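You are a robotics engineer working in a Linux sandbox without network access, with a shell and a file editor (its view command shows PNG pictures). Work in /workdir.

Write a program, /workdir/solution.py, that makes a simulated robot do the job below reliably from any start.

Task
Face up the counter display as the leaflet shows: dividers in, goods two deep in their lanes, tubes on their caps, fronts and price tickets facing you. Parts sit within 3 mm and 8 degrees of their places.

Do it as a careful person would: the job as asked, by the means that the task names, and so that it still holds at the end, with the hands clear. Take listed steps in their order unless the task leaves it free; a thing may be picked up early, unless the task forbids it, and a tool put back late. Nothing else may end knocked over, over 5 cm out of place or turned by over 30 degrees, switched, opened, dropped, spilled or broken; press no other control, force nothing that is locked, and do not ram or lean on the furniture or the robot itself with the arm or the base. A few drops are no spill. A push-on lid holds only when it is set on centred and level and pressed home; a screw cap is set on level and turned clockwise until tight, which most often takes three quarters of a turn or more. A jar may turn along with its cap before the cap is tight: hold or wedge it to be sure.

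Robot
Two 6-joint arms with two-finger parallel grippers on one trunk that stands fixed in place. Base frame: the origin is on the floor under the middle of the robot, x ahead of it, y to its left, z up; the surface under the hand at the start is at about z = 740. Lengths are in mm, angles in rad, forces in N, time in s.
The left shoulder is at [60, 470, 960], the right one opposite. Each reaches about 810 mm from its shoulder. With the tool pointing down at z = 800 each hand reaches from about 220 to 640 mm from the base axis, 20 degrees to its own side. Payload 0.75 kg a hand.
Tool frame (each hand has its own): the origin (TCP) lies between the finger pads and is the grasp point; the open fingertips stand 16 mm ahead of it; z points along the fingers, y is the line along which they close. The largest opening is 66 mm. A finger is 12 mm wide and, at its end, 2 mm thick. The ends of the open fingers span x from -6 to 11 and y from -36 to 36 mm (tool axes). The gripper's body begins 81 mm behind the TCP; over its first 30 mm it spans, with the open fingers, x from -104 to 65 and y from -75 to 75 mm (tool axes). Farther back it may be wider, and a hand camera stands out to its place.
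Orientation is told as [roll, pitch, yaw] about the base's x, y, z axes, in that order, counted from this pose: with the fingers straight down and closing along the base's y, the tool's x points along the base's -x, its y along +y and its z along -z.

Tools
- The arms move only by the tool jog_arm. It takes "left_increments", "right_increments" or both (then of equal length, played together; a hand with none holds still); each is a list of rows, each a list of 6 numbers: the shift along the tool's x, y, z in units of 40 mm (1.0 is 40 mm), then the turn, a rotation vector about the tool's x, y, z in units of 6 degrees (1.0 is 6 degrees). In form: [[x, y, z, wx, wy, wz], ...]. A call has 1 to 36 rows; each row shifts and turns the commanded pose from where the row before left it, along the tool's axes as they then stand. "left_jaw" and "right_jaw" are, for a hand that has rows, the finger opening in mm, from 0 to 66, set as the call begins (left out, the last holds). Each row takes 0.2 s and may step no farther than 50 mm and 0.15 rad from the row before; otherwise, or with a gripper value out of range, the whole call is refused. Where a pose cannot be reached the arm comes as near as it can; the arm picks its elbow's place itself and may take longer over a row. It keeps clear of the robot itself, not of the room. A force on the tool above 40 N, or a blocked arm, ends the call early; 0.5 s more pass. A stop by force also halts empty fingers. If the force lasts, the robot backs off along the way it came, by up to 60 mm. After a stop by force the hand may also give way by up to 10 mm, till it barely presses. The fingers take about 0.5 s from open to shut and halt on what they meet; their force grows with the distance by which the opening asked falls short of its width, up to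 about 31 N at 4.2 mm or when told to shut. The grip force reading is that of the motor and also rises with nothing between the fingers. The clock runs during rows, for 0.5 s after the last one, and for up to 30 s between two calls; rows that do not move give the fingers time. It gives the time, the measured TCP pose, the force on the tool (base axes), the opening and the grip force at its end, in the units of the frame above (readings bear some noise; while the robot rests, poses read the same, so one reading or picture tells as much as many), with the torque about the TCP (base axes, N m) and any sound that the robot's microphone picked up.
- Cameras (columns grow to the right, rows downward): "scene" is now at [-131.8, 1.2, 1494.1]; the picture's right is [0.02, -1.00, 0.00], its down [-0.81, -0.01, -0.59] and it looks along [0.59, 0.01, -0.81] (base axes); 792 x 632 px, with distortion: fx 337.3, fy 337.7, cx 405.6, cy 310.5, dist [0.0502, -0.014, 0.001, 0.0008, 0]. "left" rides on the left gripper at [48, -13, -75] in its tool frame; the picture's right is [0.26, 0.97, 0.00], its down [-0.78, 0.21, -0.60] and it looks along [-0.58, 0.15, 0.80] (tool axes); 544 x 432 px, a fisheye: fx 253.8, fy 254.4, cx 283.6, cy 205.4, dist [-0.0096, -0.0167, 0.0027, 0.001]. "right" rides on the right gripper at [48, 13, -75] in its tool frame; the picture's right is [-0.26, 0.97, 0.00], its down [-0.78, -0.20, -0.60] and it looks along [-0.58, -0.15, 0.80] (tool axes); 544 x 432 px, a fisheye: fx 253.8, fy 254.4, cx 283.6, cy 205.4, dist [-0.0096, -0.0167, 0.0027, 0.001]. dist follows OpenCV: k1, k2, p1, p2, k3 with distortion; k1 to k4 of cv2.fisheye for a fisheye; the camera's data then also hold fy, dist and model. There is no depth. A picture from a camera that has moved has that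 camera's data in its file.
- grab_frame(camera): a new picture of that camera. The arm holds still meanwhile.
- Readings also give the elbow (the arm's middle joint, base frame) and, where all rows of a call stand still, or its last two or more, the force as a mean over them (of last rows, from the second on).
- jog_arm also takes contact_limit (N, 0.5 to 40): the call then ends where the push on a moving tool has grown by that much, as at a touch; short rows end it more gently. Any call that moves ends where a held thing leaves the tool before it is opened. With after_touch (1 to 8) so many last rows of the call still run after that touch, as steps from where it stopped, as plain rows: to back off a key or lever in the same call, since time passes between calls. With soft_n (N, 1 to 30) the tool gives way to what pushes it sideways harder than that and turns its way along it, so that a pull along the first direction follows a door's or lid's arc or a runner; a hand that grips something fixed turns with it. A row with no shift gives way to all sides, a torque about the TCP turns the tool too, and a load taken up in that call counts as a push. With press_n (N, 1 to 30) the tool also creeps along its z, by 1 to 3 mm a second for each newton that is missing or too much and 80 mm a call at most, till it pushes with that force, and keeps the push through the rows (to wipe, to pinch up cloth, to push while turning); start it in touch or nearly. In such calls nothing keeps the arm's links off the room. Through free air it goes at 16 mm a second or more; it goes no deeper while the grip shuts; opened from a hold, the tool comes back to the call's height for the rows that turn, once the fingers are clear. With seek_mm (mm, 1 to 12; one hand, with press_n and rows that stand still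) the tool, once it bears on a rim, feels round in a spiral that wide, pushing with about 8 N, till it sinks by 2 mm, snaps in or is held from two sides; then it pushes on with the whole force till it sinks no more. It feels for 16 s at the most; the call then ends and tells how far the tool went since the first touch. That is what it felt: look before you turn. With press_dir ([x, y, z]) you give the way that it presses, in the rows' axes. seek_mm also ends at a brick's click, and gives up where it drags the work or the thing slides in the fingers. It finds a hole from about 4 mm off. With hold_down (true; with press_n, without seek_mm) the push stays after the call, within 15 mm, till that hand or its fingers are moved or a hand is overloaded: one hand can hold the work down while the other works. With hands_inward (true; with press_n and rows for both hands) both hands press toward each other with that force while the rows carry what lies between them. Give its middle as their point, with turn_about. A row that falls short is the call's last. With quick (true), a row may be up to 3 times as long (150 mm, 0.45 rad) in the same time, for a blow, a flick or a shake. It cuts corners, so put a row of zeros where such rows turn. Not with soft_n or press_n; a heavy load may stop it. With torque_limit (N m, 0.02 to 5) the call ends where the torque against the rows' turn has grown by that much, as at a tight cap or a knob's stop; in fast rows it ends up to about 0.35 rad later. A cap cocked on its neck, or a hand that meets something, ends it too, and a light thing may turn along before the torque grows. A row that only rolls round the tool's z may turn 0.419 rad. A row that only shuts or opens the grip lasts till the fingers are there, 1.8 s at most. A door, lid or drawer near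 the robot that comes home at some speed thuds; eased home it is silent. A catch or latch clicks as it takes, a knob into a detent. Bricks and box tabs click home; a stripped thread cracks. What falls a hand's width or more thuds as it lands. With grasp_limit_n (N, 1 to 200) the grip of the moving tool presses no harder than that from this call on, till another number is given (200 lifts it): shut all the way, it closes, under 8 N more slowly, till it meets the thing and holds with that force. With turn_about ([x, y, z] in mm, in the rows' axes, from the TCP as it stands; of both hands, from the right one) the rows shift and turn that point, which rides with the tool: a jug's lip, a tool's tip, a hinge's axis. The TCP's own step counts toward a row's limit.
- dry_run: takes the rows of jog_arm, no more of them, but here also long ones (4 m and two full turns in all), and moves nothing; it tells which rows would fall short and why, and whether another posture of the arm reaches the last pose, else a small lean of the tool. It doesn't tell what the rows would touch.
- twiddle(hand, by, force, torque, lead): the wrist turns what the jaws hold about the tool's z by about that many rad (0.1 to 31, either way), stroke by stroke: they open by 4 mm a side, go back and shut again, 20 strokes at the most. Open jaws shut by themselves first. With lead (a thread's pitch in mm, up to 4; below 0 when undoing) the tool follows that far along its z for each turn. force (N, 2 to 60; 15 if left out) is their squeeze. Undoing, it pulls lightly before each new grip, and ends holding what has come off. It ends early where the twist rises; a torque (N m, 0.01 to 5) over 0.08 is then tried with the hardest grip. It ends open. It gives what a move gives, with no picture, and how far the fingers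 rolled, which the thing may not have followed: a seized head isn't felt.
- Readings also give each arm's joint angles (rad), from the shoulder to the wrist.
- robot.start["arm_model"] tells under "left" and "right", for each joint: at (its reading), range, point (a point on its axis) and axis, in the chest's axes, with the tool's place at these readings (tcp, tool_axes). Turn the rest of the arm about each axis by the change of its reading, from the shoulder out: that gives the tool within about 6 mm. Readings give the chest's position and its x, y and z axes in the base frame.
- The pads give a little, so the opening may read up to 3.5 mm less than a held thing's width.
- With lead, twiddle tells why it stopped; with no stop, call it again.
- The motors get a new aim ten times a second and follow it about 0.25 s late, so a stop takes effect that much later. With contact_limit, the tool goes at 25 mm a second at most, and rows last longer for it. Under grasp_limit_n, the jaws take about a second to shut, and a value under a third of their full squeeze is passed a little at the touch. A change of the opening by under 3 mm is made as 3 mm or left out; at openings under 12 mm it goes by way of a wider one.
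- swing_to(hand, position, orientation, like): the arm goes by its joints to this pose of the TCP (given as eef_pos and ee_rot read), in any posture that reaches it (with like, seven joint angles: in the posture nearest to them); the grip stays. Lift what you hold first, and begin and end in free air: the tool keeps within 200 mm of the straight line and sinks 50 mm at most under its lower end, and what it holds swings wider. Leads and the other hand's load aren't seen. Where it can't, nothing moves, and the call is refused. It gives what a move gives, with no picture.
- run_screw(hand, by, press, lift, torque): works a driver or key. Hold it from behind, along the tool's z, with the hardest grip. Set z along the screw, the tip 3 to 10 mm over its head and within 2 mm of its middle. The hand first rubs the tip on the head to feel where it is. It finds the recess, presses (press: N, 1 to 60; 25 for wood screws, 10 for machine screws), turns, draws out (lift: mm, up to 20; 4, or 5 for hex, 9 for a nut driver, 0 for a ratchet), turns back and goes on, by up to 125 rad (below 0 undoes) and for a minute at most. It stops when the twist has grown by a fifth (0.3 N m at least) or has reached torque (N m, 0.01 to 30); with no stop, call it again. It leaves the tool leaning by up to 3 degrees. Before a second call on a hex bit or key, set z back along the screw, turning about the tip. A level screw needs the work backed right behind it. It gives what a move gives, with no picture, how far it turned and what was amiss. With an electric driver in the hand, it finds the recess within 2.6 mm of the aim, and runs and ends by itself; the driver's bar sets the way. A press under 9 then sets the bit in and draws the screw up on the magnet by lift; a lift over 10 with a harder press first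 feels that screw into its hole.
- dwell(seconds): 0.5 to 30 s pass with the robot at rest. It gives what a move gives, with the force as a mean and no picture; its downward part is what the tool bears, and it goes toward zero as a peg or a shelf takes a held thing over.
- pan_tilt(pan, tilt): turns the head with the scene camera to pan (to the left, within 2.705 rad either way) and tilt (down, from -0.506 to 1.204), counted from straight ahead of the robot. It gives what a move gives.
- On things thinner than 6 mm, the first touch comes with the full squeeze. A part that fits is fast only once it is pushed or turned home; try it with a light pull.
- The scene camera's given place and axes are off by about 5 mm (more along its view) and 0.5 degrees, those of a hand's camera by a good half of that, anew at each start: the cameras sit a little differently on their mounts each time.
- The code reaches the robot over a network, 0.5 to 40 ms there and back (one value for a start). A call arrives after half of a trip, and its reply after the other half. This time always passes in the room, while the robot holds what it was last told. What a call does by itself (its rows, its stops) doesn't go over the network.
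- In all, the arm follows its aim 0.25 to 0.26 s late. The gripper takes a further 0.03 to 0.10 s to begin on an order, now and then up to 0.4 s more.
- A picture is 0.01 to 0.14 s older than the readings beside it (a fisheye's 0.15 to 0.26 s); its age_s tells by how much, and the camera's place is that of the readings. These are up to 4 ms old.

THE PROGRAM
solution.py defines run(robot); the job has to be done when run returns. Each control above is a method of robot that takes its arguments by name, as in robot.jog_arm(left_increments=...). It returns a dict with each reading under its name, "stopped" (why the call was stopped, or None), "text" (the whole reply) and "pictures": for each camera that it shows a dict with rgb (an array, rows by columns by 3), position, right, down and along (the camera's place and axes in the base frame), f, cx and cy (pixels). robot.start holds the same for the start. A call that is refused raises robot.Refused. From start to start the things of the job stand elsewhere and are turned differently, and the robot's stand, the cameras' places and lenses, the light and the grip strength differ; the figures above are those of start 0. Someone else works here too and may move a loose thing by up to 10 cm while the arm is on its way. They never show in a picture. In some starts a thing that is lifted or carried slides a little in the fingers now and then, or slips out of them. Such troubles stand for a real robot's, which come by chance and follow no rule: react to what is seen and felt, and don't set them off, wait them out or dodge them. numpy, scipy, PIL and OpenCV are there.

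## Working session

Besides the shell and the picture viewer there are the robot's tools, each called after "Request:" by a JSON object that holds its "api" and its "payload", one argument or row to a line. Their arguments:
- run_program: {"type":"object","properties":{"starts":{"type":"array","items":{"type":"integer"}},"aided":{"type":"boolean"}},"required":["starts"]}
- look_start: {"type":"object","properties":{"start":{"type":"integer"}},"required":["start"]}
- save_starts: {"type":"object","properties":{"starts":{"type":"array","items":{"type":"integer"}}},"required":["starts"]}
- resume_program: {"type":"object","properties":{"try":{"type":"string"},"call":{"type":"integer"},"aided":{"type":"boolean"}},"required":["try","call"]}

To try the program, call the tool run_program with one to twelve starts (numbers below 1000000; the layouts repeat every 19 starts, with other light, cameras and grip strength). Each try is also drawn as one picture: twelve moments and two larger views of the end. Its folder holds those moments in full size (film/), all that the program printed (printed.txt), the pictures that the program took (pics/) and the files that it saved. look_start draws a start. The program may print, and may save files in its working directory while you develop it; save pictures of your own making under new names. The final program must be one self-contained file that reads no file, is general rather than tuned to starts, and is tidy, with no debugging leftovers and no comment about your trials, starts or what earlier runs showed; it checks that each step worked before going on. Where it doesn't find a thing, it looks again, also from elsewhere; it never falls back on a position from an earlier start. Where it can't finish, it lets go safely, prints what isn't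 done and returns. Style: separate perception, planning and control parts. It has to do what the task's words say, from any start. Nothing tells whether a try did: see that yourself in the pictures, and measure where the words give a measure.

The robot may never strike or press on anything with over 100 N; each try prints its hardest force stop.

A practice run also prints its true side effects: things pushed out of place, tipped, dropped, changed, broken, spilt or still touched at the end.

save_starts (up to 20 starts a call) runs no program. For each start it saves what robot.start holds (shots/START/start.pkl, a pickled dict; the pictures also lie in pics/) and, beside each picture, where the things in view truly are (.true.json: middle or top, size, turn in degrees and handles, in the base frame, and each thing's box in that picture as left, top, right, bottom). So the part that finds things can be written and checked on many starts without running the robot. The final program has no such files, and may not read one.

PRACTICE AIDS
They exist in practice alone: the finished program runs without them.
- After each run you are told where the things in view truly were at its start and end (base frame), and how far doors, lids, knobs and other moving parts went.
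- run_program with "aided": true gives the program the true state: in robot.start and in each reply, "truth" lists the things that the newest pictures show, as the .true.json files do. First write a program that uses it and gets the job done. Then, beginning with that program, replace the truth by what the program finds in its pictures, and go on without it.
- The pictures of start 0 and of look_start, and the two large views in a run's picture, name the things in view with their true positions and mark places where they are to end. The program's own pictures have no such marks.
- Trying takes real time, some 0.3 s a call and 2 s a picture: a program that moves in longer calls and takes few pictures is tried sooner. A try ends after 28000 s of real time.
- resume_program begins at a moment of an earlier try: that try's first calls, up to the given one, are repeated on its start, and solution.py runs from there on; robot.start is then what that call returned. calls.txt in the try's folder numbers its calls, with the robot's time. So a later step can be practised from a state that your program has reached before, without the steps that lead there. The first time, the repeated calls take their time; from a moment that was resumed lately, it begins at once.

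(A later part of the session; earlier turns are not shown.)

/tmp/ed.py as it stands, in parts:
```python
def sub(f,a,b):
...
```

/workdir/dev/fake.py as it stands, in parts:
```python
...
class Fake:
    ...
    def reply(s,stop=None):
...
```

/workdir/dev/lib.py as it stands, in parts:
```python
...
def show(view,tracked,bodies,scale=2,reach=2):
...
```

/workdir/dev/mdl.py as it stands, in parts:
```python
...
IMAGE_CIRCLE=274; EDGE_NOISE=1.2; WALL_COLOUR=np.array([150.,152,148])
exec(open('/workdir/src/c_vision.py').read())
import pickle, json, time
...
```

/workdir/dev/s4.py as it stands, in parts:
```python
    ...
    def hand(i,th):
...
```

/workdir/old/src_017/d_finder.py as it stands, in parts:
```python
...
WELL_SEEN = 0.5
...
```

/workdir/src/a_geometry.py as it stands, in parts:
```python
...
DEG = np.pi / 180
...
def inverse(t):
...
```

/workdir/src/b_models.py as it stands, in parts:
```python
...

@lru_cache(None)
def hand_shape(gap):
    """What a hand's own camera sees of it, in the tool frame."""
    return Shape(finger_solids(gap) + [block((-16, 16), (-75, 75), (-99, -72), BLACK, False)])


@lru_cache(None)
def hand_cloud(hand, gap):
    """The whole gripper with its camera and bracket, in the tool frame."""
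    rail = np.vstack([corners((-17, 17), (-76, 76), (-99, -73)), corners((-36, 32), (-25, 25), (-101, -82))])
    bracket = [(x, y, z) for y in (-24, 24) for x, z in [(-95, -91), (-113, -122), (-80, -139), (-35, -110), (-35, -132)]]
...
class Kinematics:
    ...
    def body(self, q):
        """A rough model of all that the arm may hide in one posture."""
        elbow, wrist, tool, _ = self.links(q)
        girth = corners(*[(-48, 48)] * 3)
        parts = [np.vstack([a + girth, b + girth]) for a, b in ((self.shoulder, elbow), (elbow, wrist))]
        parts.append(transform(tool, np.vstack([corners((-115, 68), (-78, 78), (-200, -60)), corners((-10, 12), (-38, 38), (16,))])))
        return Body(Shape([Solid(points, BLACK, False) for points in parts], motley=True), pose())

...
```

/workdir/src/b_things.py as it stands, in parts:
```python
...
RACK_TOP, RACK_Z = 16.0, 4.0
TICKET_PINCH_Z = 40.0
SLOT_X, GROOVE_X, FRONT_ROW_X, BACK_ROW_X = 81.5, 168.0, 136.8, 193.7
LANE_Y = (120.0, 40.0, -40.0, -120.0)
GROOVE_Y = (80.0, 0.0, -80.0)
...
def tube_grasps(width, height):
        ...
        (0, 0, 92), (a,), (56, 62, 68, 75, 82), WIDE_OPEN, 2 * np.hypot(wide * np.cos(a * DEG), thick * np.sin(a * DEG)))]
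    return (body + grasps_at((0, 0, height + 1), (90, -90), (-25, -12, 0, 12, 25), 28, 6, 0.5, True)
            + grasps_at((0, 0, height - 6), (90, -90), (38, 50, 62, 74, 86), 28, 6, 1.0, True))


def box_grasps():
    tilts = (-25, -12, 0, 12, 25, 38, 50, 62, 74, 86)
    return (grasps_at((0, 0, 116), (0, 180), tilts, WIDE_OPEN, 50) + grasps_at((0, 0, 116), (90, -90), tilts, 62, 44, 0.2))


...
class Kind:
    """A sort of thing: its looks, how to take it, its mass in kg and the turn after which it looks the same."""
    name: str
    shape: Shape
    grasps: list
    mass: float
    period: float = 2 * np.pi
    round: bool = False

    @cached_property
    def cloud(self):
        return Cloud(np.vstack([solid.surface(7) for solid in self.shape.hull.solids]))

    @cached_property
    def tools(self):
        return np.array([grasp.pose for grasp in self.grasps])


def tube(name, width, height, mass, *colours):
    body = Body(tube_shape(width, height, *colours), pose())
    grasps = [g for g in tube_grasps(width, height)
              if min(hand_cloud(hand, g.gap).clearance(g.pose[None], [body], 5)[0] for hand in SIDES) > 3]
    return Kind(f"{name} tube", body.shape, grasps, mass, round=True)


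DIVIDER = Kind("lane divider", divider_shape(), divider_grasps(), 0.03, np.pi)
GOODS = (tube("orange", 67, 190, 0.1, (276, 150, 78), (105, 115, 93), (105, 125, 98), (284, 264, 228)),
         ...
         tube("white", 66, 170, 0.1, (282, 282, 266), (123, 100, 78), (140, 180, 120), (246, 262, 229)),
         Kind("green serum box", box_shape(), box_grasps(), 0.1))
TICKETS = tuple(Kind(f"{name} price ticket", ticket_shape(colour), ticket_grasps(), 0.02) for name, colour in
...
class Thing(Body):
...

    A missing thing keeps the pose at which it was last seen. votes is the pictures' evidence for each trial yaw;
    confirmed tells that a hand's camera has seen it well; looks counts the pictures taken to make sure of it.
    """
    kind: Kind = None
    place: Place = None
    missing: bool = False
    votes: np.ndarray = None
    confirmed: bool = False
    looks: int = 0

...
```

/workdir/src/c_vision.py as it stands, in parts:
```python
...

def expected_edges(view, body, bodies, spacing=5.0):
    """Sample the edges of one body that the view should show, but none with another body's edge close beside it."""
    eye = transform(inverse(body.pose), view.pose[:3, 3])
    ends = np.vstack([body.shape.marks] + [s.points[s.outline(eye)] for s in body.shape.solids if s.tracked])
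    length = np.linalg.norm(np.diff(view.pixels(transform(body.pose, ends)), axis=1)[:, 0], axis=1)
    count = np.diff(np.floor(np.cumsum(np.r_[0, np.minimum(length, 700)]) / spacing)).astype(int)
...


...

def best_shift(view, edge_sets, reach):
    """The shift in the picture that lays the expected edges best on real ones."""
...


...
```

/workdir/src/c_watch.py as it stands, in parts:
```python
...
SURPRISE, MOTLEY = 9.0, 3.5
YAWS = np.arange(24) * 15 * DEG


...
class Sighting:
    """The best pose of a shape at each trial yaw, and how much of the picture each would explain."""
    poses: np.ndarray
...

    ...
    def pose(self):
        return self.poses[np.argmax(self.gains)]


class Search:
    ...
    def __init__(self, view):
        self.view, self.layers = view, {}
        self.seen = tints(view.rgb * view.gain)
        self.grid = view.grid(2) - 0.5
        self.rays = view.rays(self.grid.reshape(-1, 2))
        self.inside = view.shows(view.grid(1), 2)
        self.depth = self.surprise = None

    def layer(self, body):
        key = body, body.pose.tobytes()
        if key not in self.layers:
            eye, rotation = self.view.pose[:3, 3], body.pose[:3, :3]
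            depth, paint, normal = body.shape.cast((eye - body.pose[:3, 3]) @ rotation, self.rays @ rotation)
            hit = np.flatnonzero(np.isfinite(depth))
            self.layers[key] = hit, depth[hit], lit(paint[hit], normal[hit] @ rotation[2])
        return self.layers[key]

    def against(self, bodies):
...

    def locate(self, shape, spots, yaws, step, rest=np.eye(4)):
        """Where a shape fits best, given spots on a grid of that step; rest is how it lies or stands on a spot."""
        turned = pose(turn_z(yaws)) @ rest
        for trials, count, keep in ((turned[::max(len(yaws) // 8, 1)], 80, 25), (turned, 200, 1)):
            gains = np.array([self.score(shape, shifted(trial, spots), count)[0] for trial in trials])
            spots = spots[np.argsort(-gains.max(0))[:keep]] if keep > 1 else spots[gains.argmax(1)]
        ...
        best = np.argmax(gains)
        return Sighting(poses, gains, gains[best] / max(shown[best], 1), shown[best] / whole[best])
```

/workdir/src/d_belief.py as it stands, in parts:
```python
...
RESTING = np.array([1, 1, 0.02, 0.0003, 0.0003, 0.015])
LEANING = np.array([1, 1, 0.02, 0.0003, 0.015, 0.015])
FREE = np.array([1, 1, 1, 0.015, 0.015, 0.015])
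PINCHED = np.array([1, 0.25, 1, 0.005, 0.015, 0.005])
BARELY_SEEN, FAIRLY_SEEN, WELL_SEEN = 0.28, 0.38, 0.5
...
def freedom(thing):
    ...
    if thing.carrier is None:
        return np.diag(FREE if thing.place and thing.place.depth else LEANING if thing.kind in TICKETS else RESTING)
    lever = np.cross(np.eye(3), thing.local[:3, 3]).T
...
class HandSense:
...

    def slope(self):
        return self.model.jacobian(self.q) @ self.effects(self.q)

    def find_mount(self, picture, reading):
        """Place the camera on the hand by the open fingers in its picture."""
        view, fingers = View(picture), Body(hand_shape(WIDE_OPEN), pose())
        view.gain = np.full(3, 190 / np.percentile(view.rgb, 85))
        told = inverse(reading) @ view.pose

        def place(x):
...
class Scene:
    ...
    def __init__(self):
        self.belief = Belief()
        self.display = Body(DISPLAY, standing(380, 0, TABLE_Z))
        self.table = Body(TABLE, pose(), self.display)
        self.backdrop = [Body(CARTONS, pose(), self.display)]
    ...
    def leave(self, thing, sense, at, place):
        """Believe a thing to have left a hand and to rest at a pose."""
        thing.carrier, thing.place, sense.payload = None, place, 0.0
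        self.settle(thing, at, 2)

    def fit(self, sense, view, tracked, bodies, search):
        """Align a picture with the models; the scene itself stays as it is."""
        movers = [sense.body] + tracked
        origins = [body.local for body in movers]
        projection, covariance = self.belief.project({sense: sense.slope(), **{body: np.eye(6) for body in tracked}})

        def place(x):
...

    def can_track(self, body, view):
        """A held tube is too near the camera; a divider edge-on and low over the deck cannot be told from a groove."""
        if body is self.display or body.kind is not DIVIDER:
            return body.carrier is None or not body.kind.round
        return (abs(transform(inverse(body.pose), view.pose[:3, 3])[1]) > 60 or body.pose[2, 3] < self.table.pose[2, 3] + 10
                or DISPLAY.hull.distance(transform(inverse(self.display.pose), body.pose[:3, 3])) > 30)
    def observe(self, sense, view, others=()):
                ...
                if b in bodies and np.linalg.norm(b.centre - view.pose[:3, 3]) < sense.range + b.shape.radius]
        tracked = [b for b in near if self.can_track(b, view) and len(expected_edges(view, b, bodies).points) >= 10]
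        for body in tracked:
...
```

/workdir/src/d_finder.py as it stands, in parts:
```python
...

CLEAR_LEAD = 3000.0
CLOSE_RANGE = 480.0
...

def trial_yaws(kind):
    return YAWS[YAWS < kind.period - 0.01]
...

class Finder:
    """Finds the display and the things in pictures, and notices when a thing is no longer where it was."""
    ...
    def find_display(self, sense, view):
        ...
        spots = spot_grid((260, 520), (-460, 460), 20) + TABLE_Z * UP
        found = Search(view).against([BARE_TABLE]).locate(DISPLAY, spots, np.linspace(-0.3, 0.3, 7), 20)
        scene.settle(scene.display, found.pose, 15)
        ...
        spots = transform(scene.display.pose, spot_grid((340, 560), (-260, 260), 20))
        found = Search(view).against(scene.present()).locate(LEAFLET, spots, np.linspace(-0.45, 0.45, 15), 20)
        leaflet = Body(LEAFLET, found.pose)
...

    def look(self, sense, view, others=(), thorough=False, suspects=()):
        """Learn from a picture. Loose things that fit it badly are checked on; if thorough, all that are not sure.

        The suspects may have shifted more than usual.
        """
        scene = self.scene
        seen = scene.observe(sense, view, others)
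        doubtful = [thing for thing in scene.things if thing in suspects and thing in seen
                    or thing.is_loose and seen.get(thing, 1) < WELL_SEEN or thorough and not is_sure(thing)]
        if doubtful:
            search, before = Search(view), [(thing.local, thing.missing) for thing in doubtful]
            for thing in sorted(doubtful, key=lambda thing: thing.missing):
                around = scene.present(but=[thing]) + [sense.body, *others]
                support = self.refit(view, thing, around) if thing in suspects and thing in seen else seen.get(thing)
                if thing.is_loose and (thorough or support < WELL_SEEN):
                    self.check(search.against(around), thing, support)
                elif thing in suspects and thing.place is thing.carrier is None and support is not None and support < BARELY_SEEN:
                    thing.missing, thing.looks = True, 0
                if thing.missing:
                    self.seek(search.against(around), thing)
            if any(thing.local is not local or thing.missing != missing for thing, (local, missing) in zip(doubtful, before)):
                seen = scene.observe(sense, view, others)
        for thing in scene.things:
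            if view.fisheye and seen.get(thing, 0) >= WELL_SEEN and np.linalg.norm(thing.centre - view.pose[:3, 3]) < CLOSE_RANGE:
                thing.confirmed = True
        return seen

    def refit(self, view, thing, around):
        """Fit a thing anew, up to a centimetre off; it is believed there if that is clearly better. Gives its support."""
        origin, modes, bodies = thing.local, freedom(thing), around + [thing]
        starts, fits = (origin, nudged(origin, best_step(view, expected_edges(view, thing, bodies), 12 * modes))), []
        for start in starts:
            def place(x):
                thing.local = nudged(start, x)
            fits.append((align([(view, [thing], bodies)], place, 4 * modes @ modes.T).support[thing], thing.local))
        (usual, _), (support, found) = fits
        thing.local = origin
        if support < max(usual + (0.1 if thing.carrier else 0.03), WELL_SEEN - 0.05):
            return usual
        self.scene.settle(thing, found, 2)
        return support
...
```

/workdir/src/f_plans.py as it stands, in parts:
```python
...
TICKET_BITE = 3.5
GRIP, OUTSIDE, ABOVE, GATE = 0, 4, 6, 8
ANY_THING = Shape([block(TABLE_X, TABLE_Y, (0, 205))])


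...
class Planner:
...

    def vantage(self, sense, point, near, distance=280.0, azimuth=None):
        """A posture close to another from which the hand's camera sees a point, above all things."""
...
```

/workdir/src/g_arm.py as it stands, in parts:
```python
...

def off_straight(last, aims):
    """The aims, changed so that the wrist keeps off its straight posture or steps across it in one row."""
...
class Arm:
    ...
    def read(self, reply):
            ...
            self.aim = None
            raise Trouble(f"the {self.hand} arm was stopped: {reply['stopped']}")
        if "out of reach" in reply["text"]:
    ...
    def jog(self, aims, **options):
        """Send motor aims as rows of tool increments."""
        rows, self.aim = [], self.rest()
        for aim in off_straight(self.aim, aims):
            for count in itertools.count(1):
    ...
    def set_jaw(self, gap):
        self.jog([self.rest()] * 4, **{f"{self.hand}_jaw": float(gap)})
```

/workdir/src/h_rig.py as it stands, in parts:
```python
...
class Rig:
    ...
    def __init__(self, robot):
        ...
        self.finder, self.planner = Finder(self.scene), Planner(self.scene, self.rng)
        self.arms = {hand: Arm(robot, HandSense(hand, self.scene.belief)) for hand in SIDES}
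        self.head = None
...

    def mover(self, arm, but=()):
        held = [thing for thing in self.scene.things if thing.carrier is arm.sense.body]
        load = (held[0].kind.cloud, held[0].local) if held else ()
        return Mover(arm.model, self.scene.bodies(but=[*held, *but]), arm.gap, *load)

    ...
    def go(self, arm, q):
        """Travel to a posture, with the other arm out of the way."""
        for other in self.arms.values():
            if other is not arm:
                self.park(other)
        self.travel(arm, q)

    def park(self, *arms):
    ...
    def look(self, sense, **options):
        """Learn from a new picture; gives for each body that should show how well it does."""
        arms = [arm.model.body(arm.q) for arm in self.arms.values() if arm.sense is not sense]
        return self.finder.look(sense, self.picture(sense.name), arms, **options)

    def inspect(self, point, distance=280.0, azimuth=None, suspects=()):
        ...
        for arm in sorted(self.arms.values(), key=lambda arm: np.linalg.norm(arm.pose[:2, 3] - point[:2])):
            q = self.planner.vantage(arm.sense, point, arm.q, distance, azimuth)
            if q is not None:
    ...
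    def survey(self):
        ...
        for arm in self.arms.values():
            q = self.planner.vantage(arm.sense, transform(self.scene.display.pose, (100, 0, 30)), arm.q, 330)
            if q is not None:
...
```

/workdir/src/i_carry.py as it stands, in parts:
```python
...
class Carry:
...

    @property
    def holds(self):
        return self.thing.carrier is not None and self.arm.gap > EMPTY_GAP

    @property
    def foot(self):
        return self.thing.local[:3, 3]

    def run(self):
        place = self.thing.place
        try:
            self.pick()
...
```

```bash
cd /workdir && cp -r src old/src_018 && cat dev/ed.py && cat > /tmp/e1.py <<'E'
exec(open('/workdir/dev/ed.py').read())
# ---- robot models
sub('b_models','''@lru_cache(None)
def hand_cloud(hand, gap):
    """The whole gripper with its camera and bracket, in the tool frame."""
    rail = np.vstack([corners((-17, 17), (-76, 76), (-99, -73)), corners((-36, 32), (-25, 25), (-101, -82))])
    bracket = [(x, y, z) for y in (-24, 24) for x, z in [(-95, -91), (-113, -122), (-80, -139), (-35, -110), (-35, -132)]]
    camera = corners((30, 66), SIDES[hand] * np.array([1, 25]), (-94, -71))
    body = [Solid(rail), Solid(bracket), Solid(camera), block((-36, 22), (-20, 20), (-147, -99))]
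    fingers = [solid.surface(4 if solid.tracked else 9) for solid in finger_solids(gap)]
    return Cloud(np.vstack(fingers + [solid.surface(11) for solid in body]))
''','''def gripper_parts(hand):
    """The corners of all that lies behind the fingers: rail, bracket, camera and motor."""
    return [np.vstack([corners((-17, 17), (-76, 76), (-99, -73)), corners((-36, 32), (-25, 25), (-101, -82))]),
            [(x, y, z) for y in (-24, 24) for x, z in [(-95, -91), (-113, -122), (-80, -139), (-35, -110), (-35, -132)]],
            corners((30, 66), SIDES[hand] * np.array([1, 25]), (-94, -71)), corners((-36, 22), (-20, 20), (-147, -99))]


@lru_cache(None)
def hand_cloud(hand, gap):
    """The whole gripper, in the tool frame."""
    fingers = [solid.surface(4 if solid.tracked else 9) for solid in finger_solids(gap)]
    return Cloud(np.vstack(fingers + [Solid(part).surface(11) for part in gripper_parts(hand)]))
''')
sub('b_models','''        """A rough model of all that the arm may hide in one posture."""
        elbow, wrist, tool, _ = self.links(q)
        girth = corners(*[(-48, 48)] * 3)
        parts = [np.vstack([a + girth, b + girth]) for a, b in ((self.shoulder, elbow), (elbow, wrist))]
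        parts.append(transform(tool, np.vstack([corners((-115, 68), (-78, 78), (-200, -60)), corners((-10, 12), (-38, 38), (16,))])))
''','''        """A rough model of the arm in one posture, up to its fingers."""
        elbow, wrist, tool, _ = self.links(q)
        girth = 34 * np.vstack([corners(*[(-1, 1)] * 3), 1.7 * np.eye(3), -1.7 * np.eye(3)])
        joints = self.shoulder, elbow, wrist, wrist + 30 * tool[:3, 2]
        parts = [np.vstack([a + girth, b + girth]) for a, b in zip(joints, joints[1:])]
        parts += [transform(tool, part) for part in gripper_parts(self.hand)]
''')
# ---- things
sub('b_things','''TICKET_PINCH_Z = 40.0
''','''TICKET_PINCH_Z = 40.0
YAWS = np.arange(24) * 15 * DEG
''')
sub('b_things','''    return (body + grasps_at((0, 0, height + 1)''','''    shallow = [replace(g, pose=g.pose @ pose(None, (0, 0, -8))) for g in grasps_at((0, 0, 76), (0, 180), (62, 74, 86), WIDE_OPEN, 51, 1.5)]
    return (body + shallow + grasps_at((0, 0, height + 1)''')
sub('b_things','''    return (grasps_at((0, 0, 116), (0, 180), tilts, WIDE_OPEN, 50) + grasps_at((0, 0, 116), (90, -90), tilts, 62, 44, 0.2))
''','''    return [g for z, some, cost in ((116, tilts, 0), (80, tilts[-3:], 1.5)) for g in
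            grasps_at((0, 0, z), (0, 180), some, WIDE_OPEN, 50, cost) + grasps_at((0, 0, z), (90, -90), some, 62, 44, cost + 0.2)]
''')
sub('b_things','''    """A sort of thing: its looks, how to take it, its mass in kg and the turn after which it looks the same."""
    name: str
    shape: Shape
    grasps: list
    mass: float
    period: float = 2 * np.pi
    round: bool = False
''','''    """A sort of thing: its looks, how to take it, its mass in kg and the turn after which it looks the same.

    sides are the rotations in which it comes to lie when it falls over.
    """
    name: str
    shape: Shape
    grasps: list
    mass: float
    sides: tuple = ()
    period: float = 2 * np.pi
    round: bool = False

    @cached_property
    def twins(self):
        """The ways round that only its prints tell apart: two, and for a plain block two more on its head."""
        signs = [(1, 1, 1), (-1, -1, 1), (1, -1, -1), (-1, 1, -1)][:4 if len(self.shape.solids) == 1 else 2]
        return np.array([pose(np.diag(sign), self.shape.centre - sign * self.shape.centre) for sign in signs])

    @cached_property
    def stances(self):
        """Trial poses on a spot, by twin and yaw: first upright, then lying on each of its sides."""
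        rests = [pose(side, -np.r_[(side @ self.shape.centre)[:2], (self.shape.points @ side[2]).min()]) for side in self.sides]
        turns = pose(turn_z(YAWS))
        return [turns[:12] @ self.twins[:2, None]] + [turns[:48 // len(self.twins)] @ rest @ self.twins[:, None] for rest in rests]
''')
sub('b_things','''    return Kind(f"{name} tube", body.shape, grasps, mass, round=True)''','''    return Kind(f"{name} tube", body.shape, grasps, mass, (turn_y(96 * DEG),), round=True)''')
sub('b_things','''divider_grasps(), 0.03, np.pi)''','''divider_grasps(), 0.03, period=np.pi)''')
sub('b_things','''box_grasps(), 0.1))''','''box_grasps(), 0.1, (turn_y(90 * DEG), turn_x(90 * DEG))))''')
sub('b_things','''    A missing thing keeps the pose at which it was last seen. votes is the pictures' evidence for each trial yaw;
    confirmed tells that a hand's camera has seen it well; looks counts the pictures taken to make sure of it.
    """
    kind: Kind = None
    place: Place = None
    missing: bool = False
    votes: np.ndarray = None
''','''    A missing thing keeps the pose at which it was last seen. votes is the pictures' evidence for each trial yaw of
    its stance, and facing that for each of its twins; confirmed tells that a hand's camera has seen it well;
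    looks counts the pictures taken to make sure of it.
    """
    kind: Kind = None
    place: Place = None
    missing: bool = False
    stance: int = 0
    votes: np.ndarray = None
    facing: np.ndarray = None
''')
sub('b_things','''    @property
    def is_loose(self):''','''    @property
    def spot(self):
        """The point of the ground under its middle."""
        return np.r_[self.centre[:2], transform(self.pose, self.shape.points)[:, 2].min()]

    def turn_from(self, other):
        """By what angle it is turned from another pose, whichever way round."""
        return np.linalg.norm(turn_vector((inverse(other) @ self.pose @ self.kind.twins)[:, :3, :3]), axis=1).min()

    @property
    def is_loose(self):''')
# ---- vision
sub('c_vision','''def expected_edges(view, body, bodies, spacing=5.0):
    """Sample the edges of one body that the view should show, but none with another body's edge close beside it."""
    eye = transform(inverse(body.pose), view.pose[:3, 3])
    ends = np.vstack([body.shape.marks] + [s.points[s.outline(eye)] for s in body.shape.solids if s.tracked])
''','''def expected_edges(view, body, bodies, only_prints=False):
    """Sample the edges of one body that the view should show, but none with another body's edge close beside it."""
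    eye, spacing = transform(inverse(body.pose), view.pose[:3, 3]), 2.5 if only_prints else 5.0
    ends = np.vstack([body.shape.marks] + [s.points[s.outline(eye)] for s in body.shape.solids if s.tracked and not only_prints])
''')
sub('c_vision','''def best_shift(''','''def print_evidence(view, body, bodies):
    """How much speaks for a body's prints being where they are expected; negative if they are not there."""
    edges = expected_edges(view, body, bodies, only_prints=True)
    shifts = corners((-1.5, 0, 1.5), (-1.5, 0, 1.5), (0,))[:, None, :2]
    best = edge_merit(view, edges.pixels + shifts, edges.normals, edges.steps).max()
    return best - 0.5 * np.minimum(np.linalg.norm(edges.steps, axis=1), 60).sum()


def best_shift(''')
sub('c_watch','''YAWS = np.arange(24) * 15 * DEG
''','')
sub('c_watch','''    """The best pose of a shape at each trial yaw, and how much of the picture each would explain."""''','''    """The best pose of a shape for each way of turning it, and how much of the picture each would explain."""''')
sub('c_watch','''        return self.poses[np.argmax(self.gains)]''','''        return self.poses.reshape(-1, 4, 4)[np.argmax(self.gains)]''')
sub('c_watch','''    def locate(self, shape, spots, yaws, step, rest=np.eye(4)):
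        """Where a shape fits best, given spots on a grid of that step; rest is how it lies or stands on a spot."""
        turned = pose(turn_z(yaws)) @ rest
        for trials, count, keep in ((turned[::max(len(yaws) // 8, 1)], 80, 25), (turned, 200, 1)):
''','''    def locate(self, shape, spots, ways, step):
        """Where a shape fits best, given spots on a grid of that step and the ways in which it may rest on a spot."""
        turned = ways.reshape(-1, 4, 4)
        for trials, count, keep in ((turned[::min(1 + len(turned) // 12, 3)], 80, 25), (turned, 200, 1)):
''')
sub('c_watch','''        return Sighting(poses, gains, gains[best]''','''        return Sighting(poses.reshape(ways.shape), gains.reshape(ways.shape[:-2]), gains[best]''')
E
python /tmp/e1.py
```

```text
def sub(f,a,b):
    f='/workdir/'+f; s=open(f).read(); assert s.count(a)==1,(f,a,s.count(a)); open(f,'w').write(s.replace(a,b))Traceback (most recent call last):
  File "/tmp/e1.py", line 3, in <module>
    sub('b_models','''@lru_cache(None)
    ~~~^^^^^^^^^^^^^^^^^^^^^^^^^^^^^^^
    def hand_cloud(hand, gap):
    ^^^^^^^^^^^^^^^^^^^^^^^^^^
    ...<18 lines>...
        return Cloud(np.vstack(fingers + [Solid(part).surface(11) for part in gripper_parts(hand)]))
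        ^^^^^^^^^^^^^^^^^^^^^^^^^^^^^^^^^^^^^^^^^^^^^^^^^^^^^^^^^^^^^^^^^^^^^^^^^^^^^^^^^^^^^^^^^^^^
    ''')
    ^^^^
  File "<string>", line 2, in sub
FileNotFoundError: [Errno 2] No such file or directory: '/workdir/b_models'
```

```bash
cd /workdir && cat > dev/ed.py <<'E'
def sub(f,a,b):
    f='/workdir/'+(f if '.' in f else 'src/'+f+'.py'); s=open(f).read(); assert s.count(a)==1,(f,a,s.count(a)); open(f,'w').write(s.replace(a,b))
E
python /tmp/e1.py && cat > /tmp/e2.py <<'E'
exec(open('/workdir/dev/ed.py').read())
sub('d_belief','''LEANING = np.array([1, 1, 0.02, 0.0003, 0.015, 0.015])
''','''SLOTTED = np.array([0.2, 0.5, 0.6, 0.015, 0.025, 0.004])
''')
sub('d_belief','''PINCHED = np.array([1, 0.25, 1, 0.005, 0.015, 0.005])''','''PINCHED = np.array([1, 0.25, 1, 0.004, 0.02, 0.004])''')
sub('d_belief','''        return np.diag(FREE if thing.place and thing.place.depth else LEANING if thing.kind in TICKETS else RESTING)''',
'''        return np.diag(SLOTTED if thing.kind in TICKETS else FREE if thing.place and thing.place.depth else RESTING)''')
sub('d_belief','''    def slope(self):
        return self.model.jacobian(self.q) @ self.effects(self.q)
''','''    def slope(self):
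        return self.model.jacobian(self.q) @ self.effects(self.q)

    def bodies(self, q=None):
        """The arm and its fingers as they are, or as they would be in a posture."""
        if q is None:
            return [self.model.body(self.q), self.body]
        return [self.model.body(q), Body(self.body.shape, self.model.tool(q))]
''')
sub('d_belief','''        self.belief = Belief()
        self.display''','''        self.belief = Belief()
        self.hands = [HandSense(hand, self.belief) for hand in SIDES]
        self.display''')
sub('d_belief','''        thing.carrier, thing.place, sense.payload = None, place, 0.0
''','''        thing.carrier, thing.place, thing.stance, sense.payload = None, place, 0, 0.0
''')
sub('d_belief','''        movers = [sense.body] + tracked
        origins = [body.local for body in movers]
        projection, covariance = self.belief.project({sense: sense.slope(), **{body: np.eye(6) for body in tracked}})
''','''        senses = [sense] + [hand for hand in self.hands if hand is not sense and any(b.carrier is hand.body for b in tracked)]
        movers = [each.body for each in senses] + tracked
        origins = [body.local for body in movers]
        projection, covariance = self.belief.project({each: each.slope() for each in senses} | {body: np.eye(6) for body in tracked})
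''')
sub('d_belief','''    def can_track(self, body, view):
        """A held tube is too near the camera; a divider edge-on and low over the deck cannot be told from a groove."""
        if body is self.display or body.kind is not DIVIDER:
            return body.carrier is None or not body.kind.round
''','''    def can_track(self, body, sense, view):
        """A held tube is too near its hand's camera; a divider edge-on and low over the deck cannot be told from a groove."""
        if body is self.display or body.kind is not DIVIDER:
            return body.carrier is not sense.body or not body.kind.round
''')
sub('d_belief','''self.can_track(b, view)''','''self.can_track(b, sense, view)''')
s=open('/workdir/src/d_finder.py').read()
a=s.index('def trial_yaws'); b=s.index('class Finder'); 
s=s[:a]+'''def print_lead(thing):
    """By how much a thing's prints speak for the way round that it is believed to be."""
    return thing.facing[0] - thing.facing[1:].max() if len(thing.shape.marks) else np.inf


def is_sure(thing):
    """Whether a thing has been seen from close by, and no other way of turning it fits the pictures nearly as well."""
    if thing.missing or not thing.confirmed or print_lead(thing) < PRINT_LEAD:
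        return False
    if thing.votes is None:
        return True
    count = len(thing.votes)
    rivals = np.abs(wrap(np.arange(count) - np.argmax(thing.votes), count)) > 2
    return thing.votes.max() - thing.votes[rivals].max() > CLEAR_LEAD


'''+s[b:]
s=s.replace('CLEAR_LEAD = 3000.0','CLEAR_LEAD, PRINT_LEAD = 3000.0, 400.0')
s=s.replace('spots, np.linspace(-0.3, 0.3, 7), 20)','spots, pose(turn_z(np.linspace(-0.3, 0.3, 7))), 20)').replace('spots, np.linspace(-0.45, 0.45, 15), 20)','spots, pose(turn_z(np.linspace(-0.45, 0.45, 15))), 20)')
a=s.index('    def look(self')
s=s[:a]+'''    def look(self, sense, view, others=(), thorough=False, suspects=()):
        """Learn from a picture. Loose things that fit it badly are checked on; if thorough, all that are not sure.

        The suspects may have shifted more than usual.
        """
        scene, search = self.scene, Search(view)
        seen = scene.observe(sense, view, others)
        before = [(thing.local, thing.missing) for thing in scene.things]
        for thing in sorted(scene.things, key=lambda thing: thing.missing):
            around, support = scene.present(but=[thing]) + [sense.body, *others], seen.get(thing)
            if thing in suspects and thing in seen:
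                support = self.refit(view, thing, around, support)
            if thing.is_loose and (seen.get(thing, 1) < WELL_SEEN and support < WELL_SEEN or thorough and not is_sure(thing)):
                self.check(search.against(around), thing, support)
            elif thing in suspects and thing in seen and thing.place is thing.carrier is None and support < BARELY_SEEN:
                thing.missing, thing.looks = True, 0
            if thing.missing and (thorough or thing in seen):
                self.seek(search.against(around), thing)
        if any(thing.local is not local or thing.missing != missing for thing, (local, missing) in zip(scene.things, before)):
            seen = scene.observe(sense, view, others)
        for thing in scene.things:
            if view.fisheye and seen.get(thing, 0) >= FAIRLY_SEEN and np.linalg.norm(thing.centre - view.pose[:3, 3]) < CLOSE_RANGE:
                thing.confirmed |= seen[thing] >= WELL_SEEN
                if thing.carrier is None and print_lead(thing) < 6 * PRINT_LEAD:
                    self.face(view, thing, scene.present() + [sense.body, *others])
        return seen

    def refit(self, view, thing, around, support):
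        """Fit a thing anew, up to a centimetre off; it is believed there if that clearly betters its support, which is given."""
        origin, modes, bodies = thing.local, freedom(thing), around + [thing]
        far, fits = nudged(origin, best_step(view, expected_edges(view, thing, bodies), 12 * modes)), []
        for start, handicap in ((origin, 0.0), (far, 0.05)):
            def place(x):
                thing.local = nudged(start, x)
            fits.append((align([(view, [thing], bodies)], place, 4 * modes @ modes.T).support[thing] - handicap, thing.local))
        best, found = max(fits, key=lambda fit: fit[0])
        thing.local = origin
        if best < max(support + 0.05, FAIRLY_SEEN):
            return support
        self.scene.settle(thing, found, 2)
        return best

    @staticmethod
    def face(view, thing, bodies):
        """Weigh by its prints which way round a thing is, and believe it to be the likeliest way."""
        if abs(unit(transform(inverse(thing.pose), view.pose[:3, 3]) - thing.shape.centre)[0]) < 0.3:
            return
        ways = thing.local @ thing.kind.twins[:len(thing.facing)]
        for index, way in enumerate(ways):
            thing.local = way
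            thing.facing[index] += print_evidence(view, thing, bodies)
        best = np.argmax(thing.facing) if print_lead(thing) < -PRINT_LEAD / 2 else 0
        thing.local, thing.facing = ways[best], thing.facing[np.arange(len(ways)) ^ best]

    def adopt(self, thing, at, votes, spread=5.0):
        """Believe a thing to be where a search has found it, which a closer look has yet to confirm."""
        thing.missing, thing.confirmed, thing.place, thing.looks = False, False, None, 0
        thing.votes, thing.facing = votes, np.zeros(len(thing.kind.stances[thing.stance]))
        self.scene.settle(thing, at, spread)

    def check(self, search, thing, support):
        """Weigh how a loose thing is turned and whether it was moved. support: how well its edges fit, if any show."""
        gain, shown, whole = search.score(thing.shape, thing.pose, 2500)
        if shown < 0.45 * whole or search.view.fisheye and np.linalg.norm(thing.centre - search.view.pose[:3, 3]) > 1.3 * CLOSE_RANGE:
            return
        span, looks = 24 if support is None or support < WELL_SEEN else 4, thing.looks
        found = search.locate(thing.shape, thing.spot + spot_grid((-span, span), (-span, span), 8), thing.kind.stances[thing.stance], 8)
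        moved = np.linalg.norm(transform(found.pose, thing.shape.centre) - thing.centre) > 10 or thing.turn_from(found.pose) > 0.4
        if span > 4 and (moved or not thing.confirmed) and found.gains.max() > max(gain + CLEAR_LEAD, 0.5 * shown):
            self.adopt(thing, found.pose, found.gains.max(0))
        elif gain < 0.5 * shown and (not thing.confirmed if support is None else support < BARELY_SEEN):
            thing.missing, looks = True, 0
        elif thing.votes is not None:
            thing.votes = thing.votes + found.gains.max(0)
            yaw = np.argmax(thing.votes)
            best = found.poses[np.argmax(found.gains[:, yaw]), yaw]
            if thing.turn_from(best) > 0.4:
                self.adopt(thing, best, thing.votes)
        thing.looks = looks

    def seek(self, search, thing):
        """Look for a missing thing: a ticket in the rack, anything else all over the table. What is lost may have fallen over."""
        scene, shape, finds = self.scene, thing.shape, []
        if thing.kind in TICKETS:
            poses = scene.display.pose @ standing(0, np.array(RACK_Y), RACK_Z)
            gains, shown, whole = search.score(shape, poses, 2500)
            best = np.argmax(gains)
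            if gains[best] > 1.5 * shown[best] and shown[best] > 0.35 * whole[best]:
                self.adopt(thing, poses[best], None, 1)
            return
        spots = spot_grid((TABLE_X[0] + 12, 420), (TABLE_Y[0] + 12, TABLE_Y[1] - 12), 10)
        spots = transform(scene.display.pose, spots[DISPLAY.hull.distance(spots + 10 * UP) > 3])
        for stance, ways in enumerate(thing.kind.stances[:None if thing.was_seen else 1]):
            middle = transform(ways[0, 0], shape.centre)
            at, shown = search.lookup(spots[:, None] + np.c_[[0.3, 1.0, 1.4, 1.7]] * middle)
            likely = spots[(search.surprise[at] * shown).max(1) > 3]
            found = search.locate(shape, likely, ways, 10) if len(likely) else None
            if found is not None and found.quality > 1.5 and found.share > 0.35:
                finds.append((found.gains.max() * (0.9 if stance else 1), stance, found))
        if finds:
            _, thing.stance, found = max(finds, key=lambda find: find[0])
            self.adopt(thing, found.pose, found.gains.max(0))
'''
open('/workdir/src/d_finder.py','w').write(s)
sub('b_things','''    @property
    def spot(self):''','''    @property
    def was_seen(self):
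        return self.facing is not None

    @property
    def spot(self):''')
sub('c_watch','''        self.view, self.layers = view, {}
        self.seen = tints(view.rgb * view.gain)
        self.grid = view.grid(2) - 0.5
        self.rays = view.rays(self.grid.reshape(-1, 2))
        self.inside = view.shows(view.grid(1), 2)
        self.depth = self.surprise = None
''','''        self.view, self.layers = view, {}
        self.grid = view.grid(2) - 0.5
        self.depth = self.surprise = None

    @cached_property
    def seen(self):
        return tints(self.view.rgb * self.view.gain)

    @cached_property
    def rays(self):
        return self.view.rays(self.grid.reshape(-1, 2))

    @cached_property
    def inside(self):
        return self.view.shows(self.view.grid(1), 2)
''')
E
python /tmp/e2.py
```

```text
(no output)
```

```bash
cd /workdir && cat > /tmp/e3.py <<'E'
exec(open('/workdir/dev/ed.py').read())
sub('b_things','''    stance: int = 0
''','')
sub('b_things','''    @property
    def spot(self):''','''    @property
    def stance(self):
        """The trial poses of the way in which it stands or lies."""
        return max(self.kind.stances, key=lambda ways: abs(ways[0, 0, 2, :3] @ self.pose[2, :3]))

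    @property
    def spot(self):''')
sub('d_belief','''thing.carrier, thing.place, thing.stance, sense.payload = None, place, 0, 0.0''','''thing.carrier, thing.place, sense.payload = None, place, 0.0''')
sub('d_finder','''        thing.votes, thing.facing = votes, np.zeros(len(thing.kind.stances[thing.stance]))
        self.scene.settle(thing, at, spread)
''','''        self.scene.settle(thing, at, spread)
        thing.votes, thing.facing = votes, np.zeros(len(thing.stance))
''')
sub('d_finder','''thing.kind.stances[thing.stance], 8)''','''thing.stance, 8)''')
sub('d_finder','''        for stance, ways in enumerate(thing.kind.stances[:None if thing.was_seen else 1]):''','''        for ways in thing.kind.stances[:None if thing.was_seen else 1]:''')
sub('d_finder','''                finds.append((found.gains.max() * (0.9 if stance else 1), stance, found))
        if finds:
            _, thing.stance, found = max(finds, key=lambda find: find[0])
''','''                finds.append(found)
        if finds:
            found = max(finds, key=lambda find: find.gains.max())
''')
# ---- planner
s=open('/workdir/src/f_plans.py').read()
a=s.index('    def vantage(')
s=s[:a]+'''    def viewpoints(self, sense, point, around, tilt, far):
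        """Postures from which a hand's camera sees a point along some of the lines of sight given by angles and length."""
        sight = turn_z(around) @ turn_y(np.pi - tilt) @ turn_z(self.rng.uniform(-np.pi, np.pi, SIGHT_LINES))
        cameras = pose(sight @ turn_x(self.rng.uniform(-0.35, 0.05, SIGHT_LINES)), point - far[:, None] * sight[..., 2])
        q = sense.model.solve(cameras @ inverse(sense.mount))
        q = q[(sense.model.slack(q) > 0.12) & (np.abs(q[..., 4]) > 0.3)]
        return q, (sense.model.tool(q) @ sense.mount)[:, :3, 3]

    def first_free(self, sense, postures, others=()):
        """The first of some postures that keeps well clear of the scene, and above all things while any is still about."""
        scene = self.scene
        about = any(thing.missing or thing.is_loose for thing in scene.things)
        mover = Mover(sense.model, [*scene.bodies(), *others] + about * [Body(ANY_THING, scene.table.pose)])
        for part in np.array_split(postures, 1 + len(postures) // 100):
            free = part[mover.clearance(part, 30) >= 30] if len(part) else part
            if len(free):
                return free[0]
        return None

    def vantage(self, sense, point, distance=280.0, azimuth=None):
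        """A posture close to its present one from which a hand's camera sees a point."""
        draw = partial(self.rng.uniform, size=SIGHT_LINES)
        around = draw(-np.pi, np.pi) if azimuth is None else azimuth + draw(-0.4, 0.4)
        q, eyes = self.viewpoints(sense, point, around, draw(0 if azimuth is None else 0.55, 0.95), draw(0.75, 1.7) * distance)
        cost = np.linalg.norm((q - sense.q) * JOINT_WEIGHT, axis=-1) + 2 * np.abs(np.linalg.norm(eyes - point, axis=1) / distance - 1)
        return self.first_free(sense, q[np.argsort(cost)])

    def lookout(self, sense, holder, thing, visit):
        """A posture from which the idle hand's camera sees much of a thing as it is put down, across the holding fingers."""
        draw, point = partial(self.rng.uniform, size=SIGHT_LINES), transform(visit.pose, thing.shape.centre)
        q, eyes = self.viewpoints(sense, point, draw(-np.pi, np.pi), draw(0.5, 1.35), draw(0.5, 1) * sense.range)
        arms = [holder.bodies(posture) for posture in visit.postures[[GRIP, OUTSIDE, ABOVE, GATE]]]
        points, normals, _, area = thing.shape.swatches
        shown = np.zeros(len(q))
        for start, normal in zip(transform(visit.pose, points[:60]), normals[:60] @ visit.pose[:3, :3].T):
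            rays, clear = unit(eyes - start), np.ones(len(q), bool)
            for body in self.scene.present(but=[thing]) + arms[0]:
                clear &= body.shape.hull.cast(transform(inverse(body.pose), start), rays @ body.pose[:3, :3])[0] > 250
            shown += clear * np.maximum(rays @ normal, 0) / 60
        across = np.abs(unit(eyes - point) @ visit.arm.tool(visit.postures[GRIP])[:3, 1])
        worth = shown * (0.3 + across) / np.linalg.norm(eyes - point, axis=1)
        order = np.argsort(0.15 * np.linalg.norm((q - sense.q) * JOINT_WEIGHT, axis=-1) - np.log(worth + 1e-9))
        return self.first_free(sense, q[order[shown[order] > 0.04]], sum(arms, []))
'''
s=s.replace('points, normals, _, area =','points, normals, _, _ =').replace('GRIP, OUTSIDE, ABOVE, GATE = 0, 4, 6, 8\n','GRIP, OUTSIDE, ABOVE, GATE = 0, 4, 6, 8\nSIGHT_LINES = 4000\n')
open('/workdir/src/f_plans.py','w').write(s)
# ---- arm
sub('g_arm','''def off_straight(''','''class Slipped(Trouble):
    """What a hand held has left its grip."""


def off_straight(''')
sub('g_arm','''            raise Trouble(f"the {self.hand} arm was stopped: {reply['stopped']}")''','''            raise (Slipped if "left the tool" in reply["stopped"] else Trouble)(f"the {self.hand} arm was stopped: {reply['stopped']}")''')
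sub('g_arm','''        """Send motor aims as rows of tool increments."""
        rows, self.aim = [], self.rest()
        for aim in off_straight(self.aim, aims):''','''        """Send motor aims as rows of tool increments, and give the arm time to settle."""
        rows, self.aim = [], self.rest()
        for aim in off_straight(self.aim, aims + 2 * aims[-1:]):''')
sub('g_arm','''self.jog([self.rest()] * 4,''','''self.jog([self.rest()] * 2,''')
# ---- rig
sub('h_rig','''{hand: Arm(robot, HandSense(hand, self.scene.belief)) for hand in SIDES}''','''{sense.name: Arm(robot, sense) for sense in self.scene.hands}''')
sub('h_rig','''    def mover(self, arm, but=()):''','''    def other(self, arm):
        return next(other for other in self.arms.values() if other is not arm)

    def mover(self, arm, but=()):''')
sub('h_rig','''self.scene.bodies(but=[*held, *but]), arm.gap, *load)''','''self.scene.bodies(but=[*held, *but]) + self.other(arm).sense.bodies(), arm.gap, *load)''')
sub('h_rig','''        for other in self.arms.values():
            if other is not arm:
                self.park(other)
        self.travel(arm, q)
''','''        self.park(self.other(arm))
        self.travel(arm, q)

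    def post_watcher(self, arm, thing, visit):
        """Send the other hand to where it can watch a visit; gives its sense, or None if there is no such place."""
        other = self.other(arm)
        q = self.planner.lookout(other.sense, arm.sense, thing, visit)
        if q is not None:
            with suppress(Trouble):
                self.travel(other, q)
                return other.sense
            self.park(other)
        return None
''')
sub('h_rig','''        arms = [arm.model.body(arm.q) for arm in self.arms.values() if arm.sense is not sense]
''','''        arms = [body for hand in self.scene.hands if hand is not sense for body in hand.bodies()]
''')
sub('h_rig','''self.planner.vantage(arm.sense, point, arm.q, distance, azimuth)''','''self.planner.vantage(arm.sense, point, distance, azimuth)''')
sub('h_rig','''(100, 0, 30)), arm.q, 330)''','''(100, 0, 30)), 330)''')
E
python /tmp/e3.py
```

```text
(no output)
```

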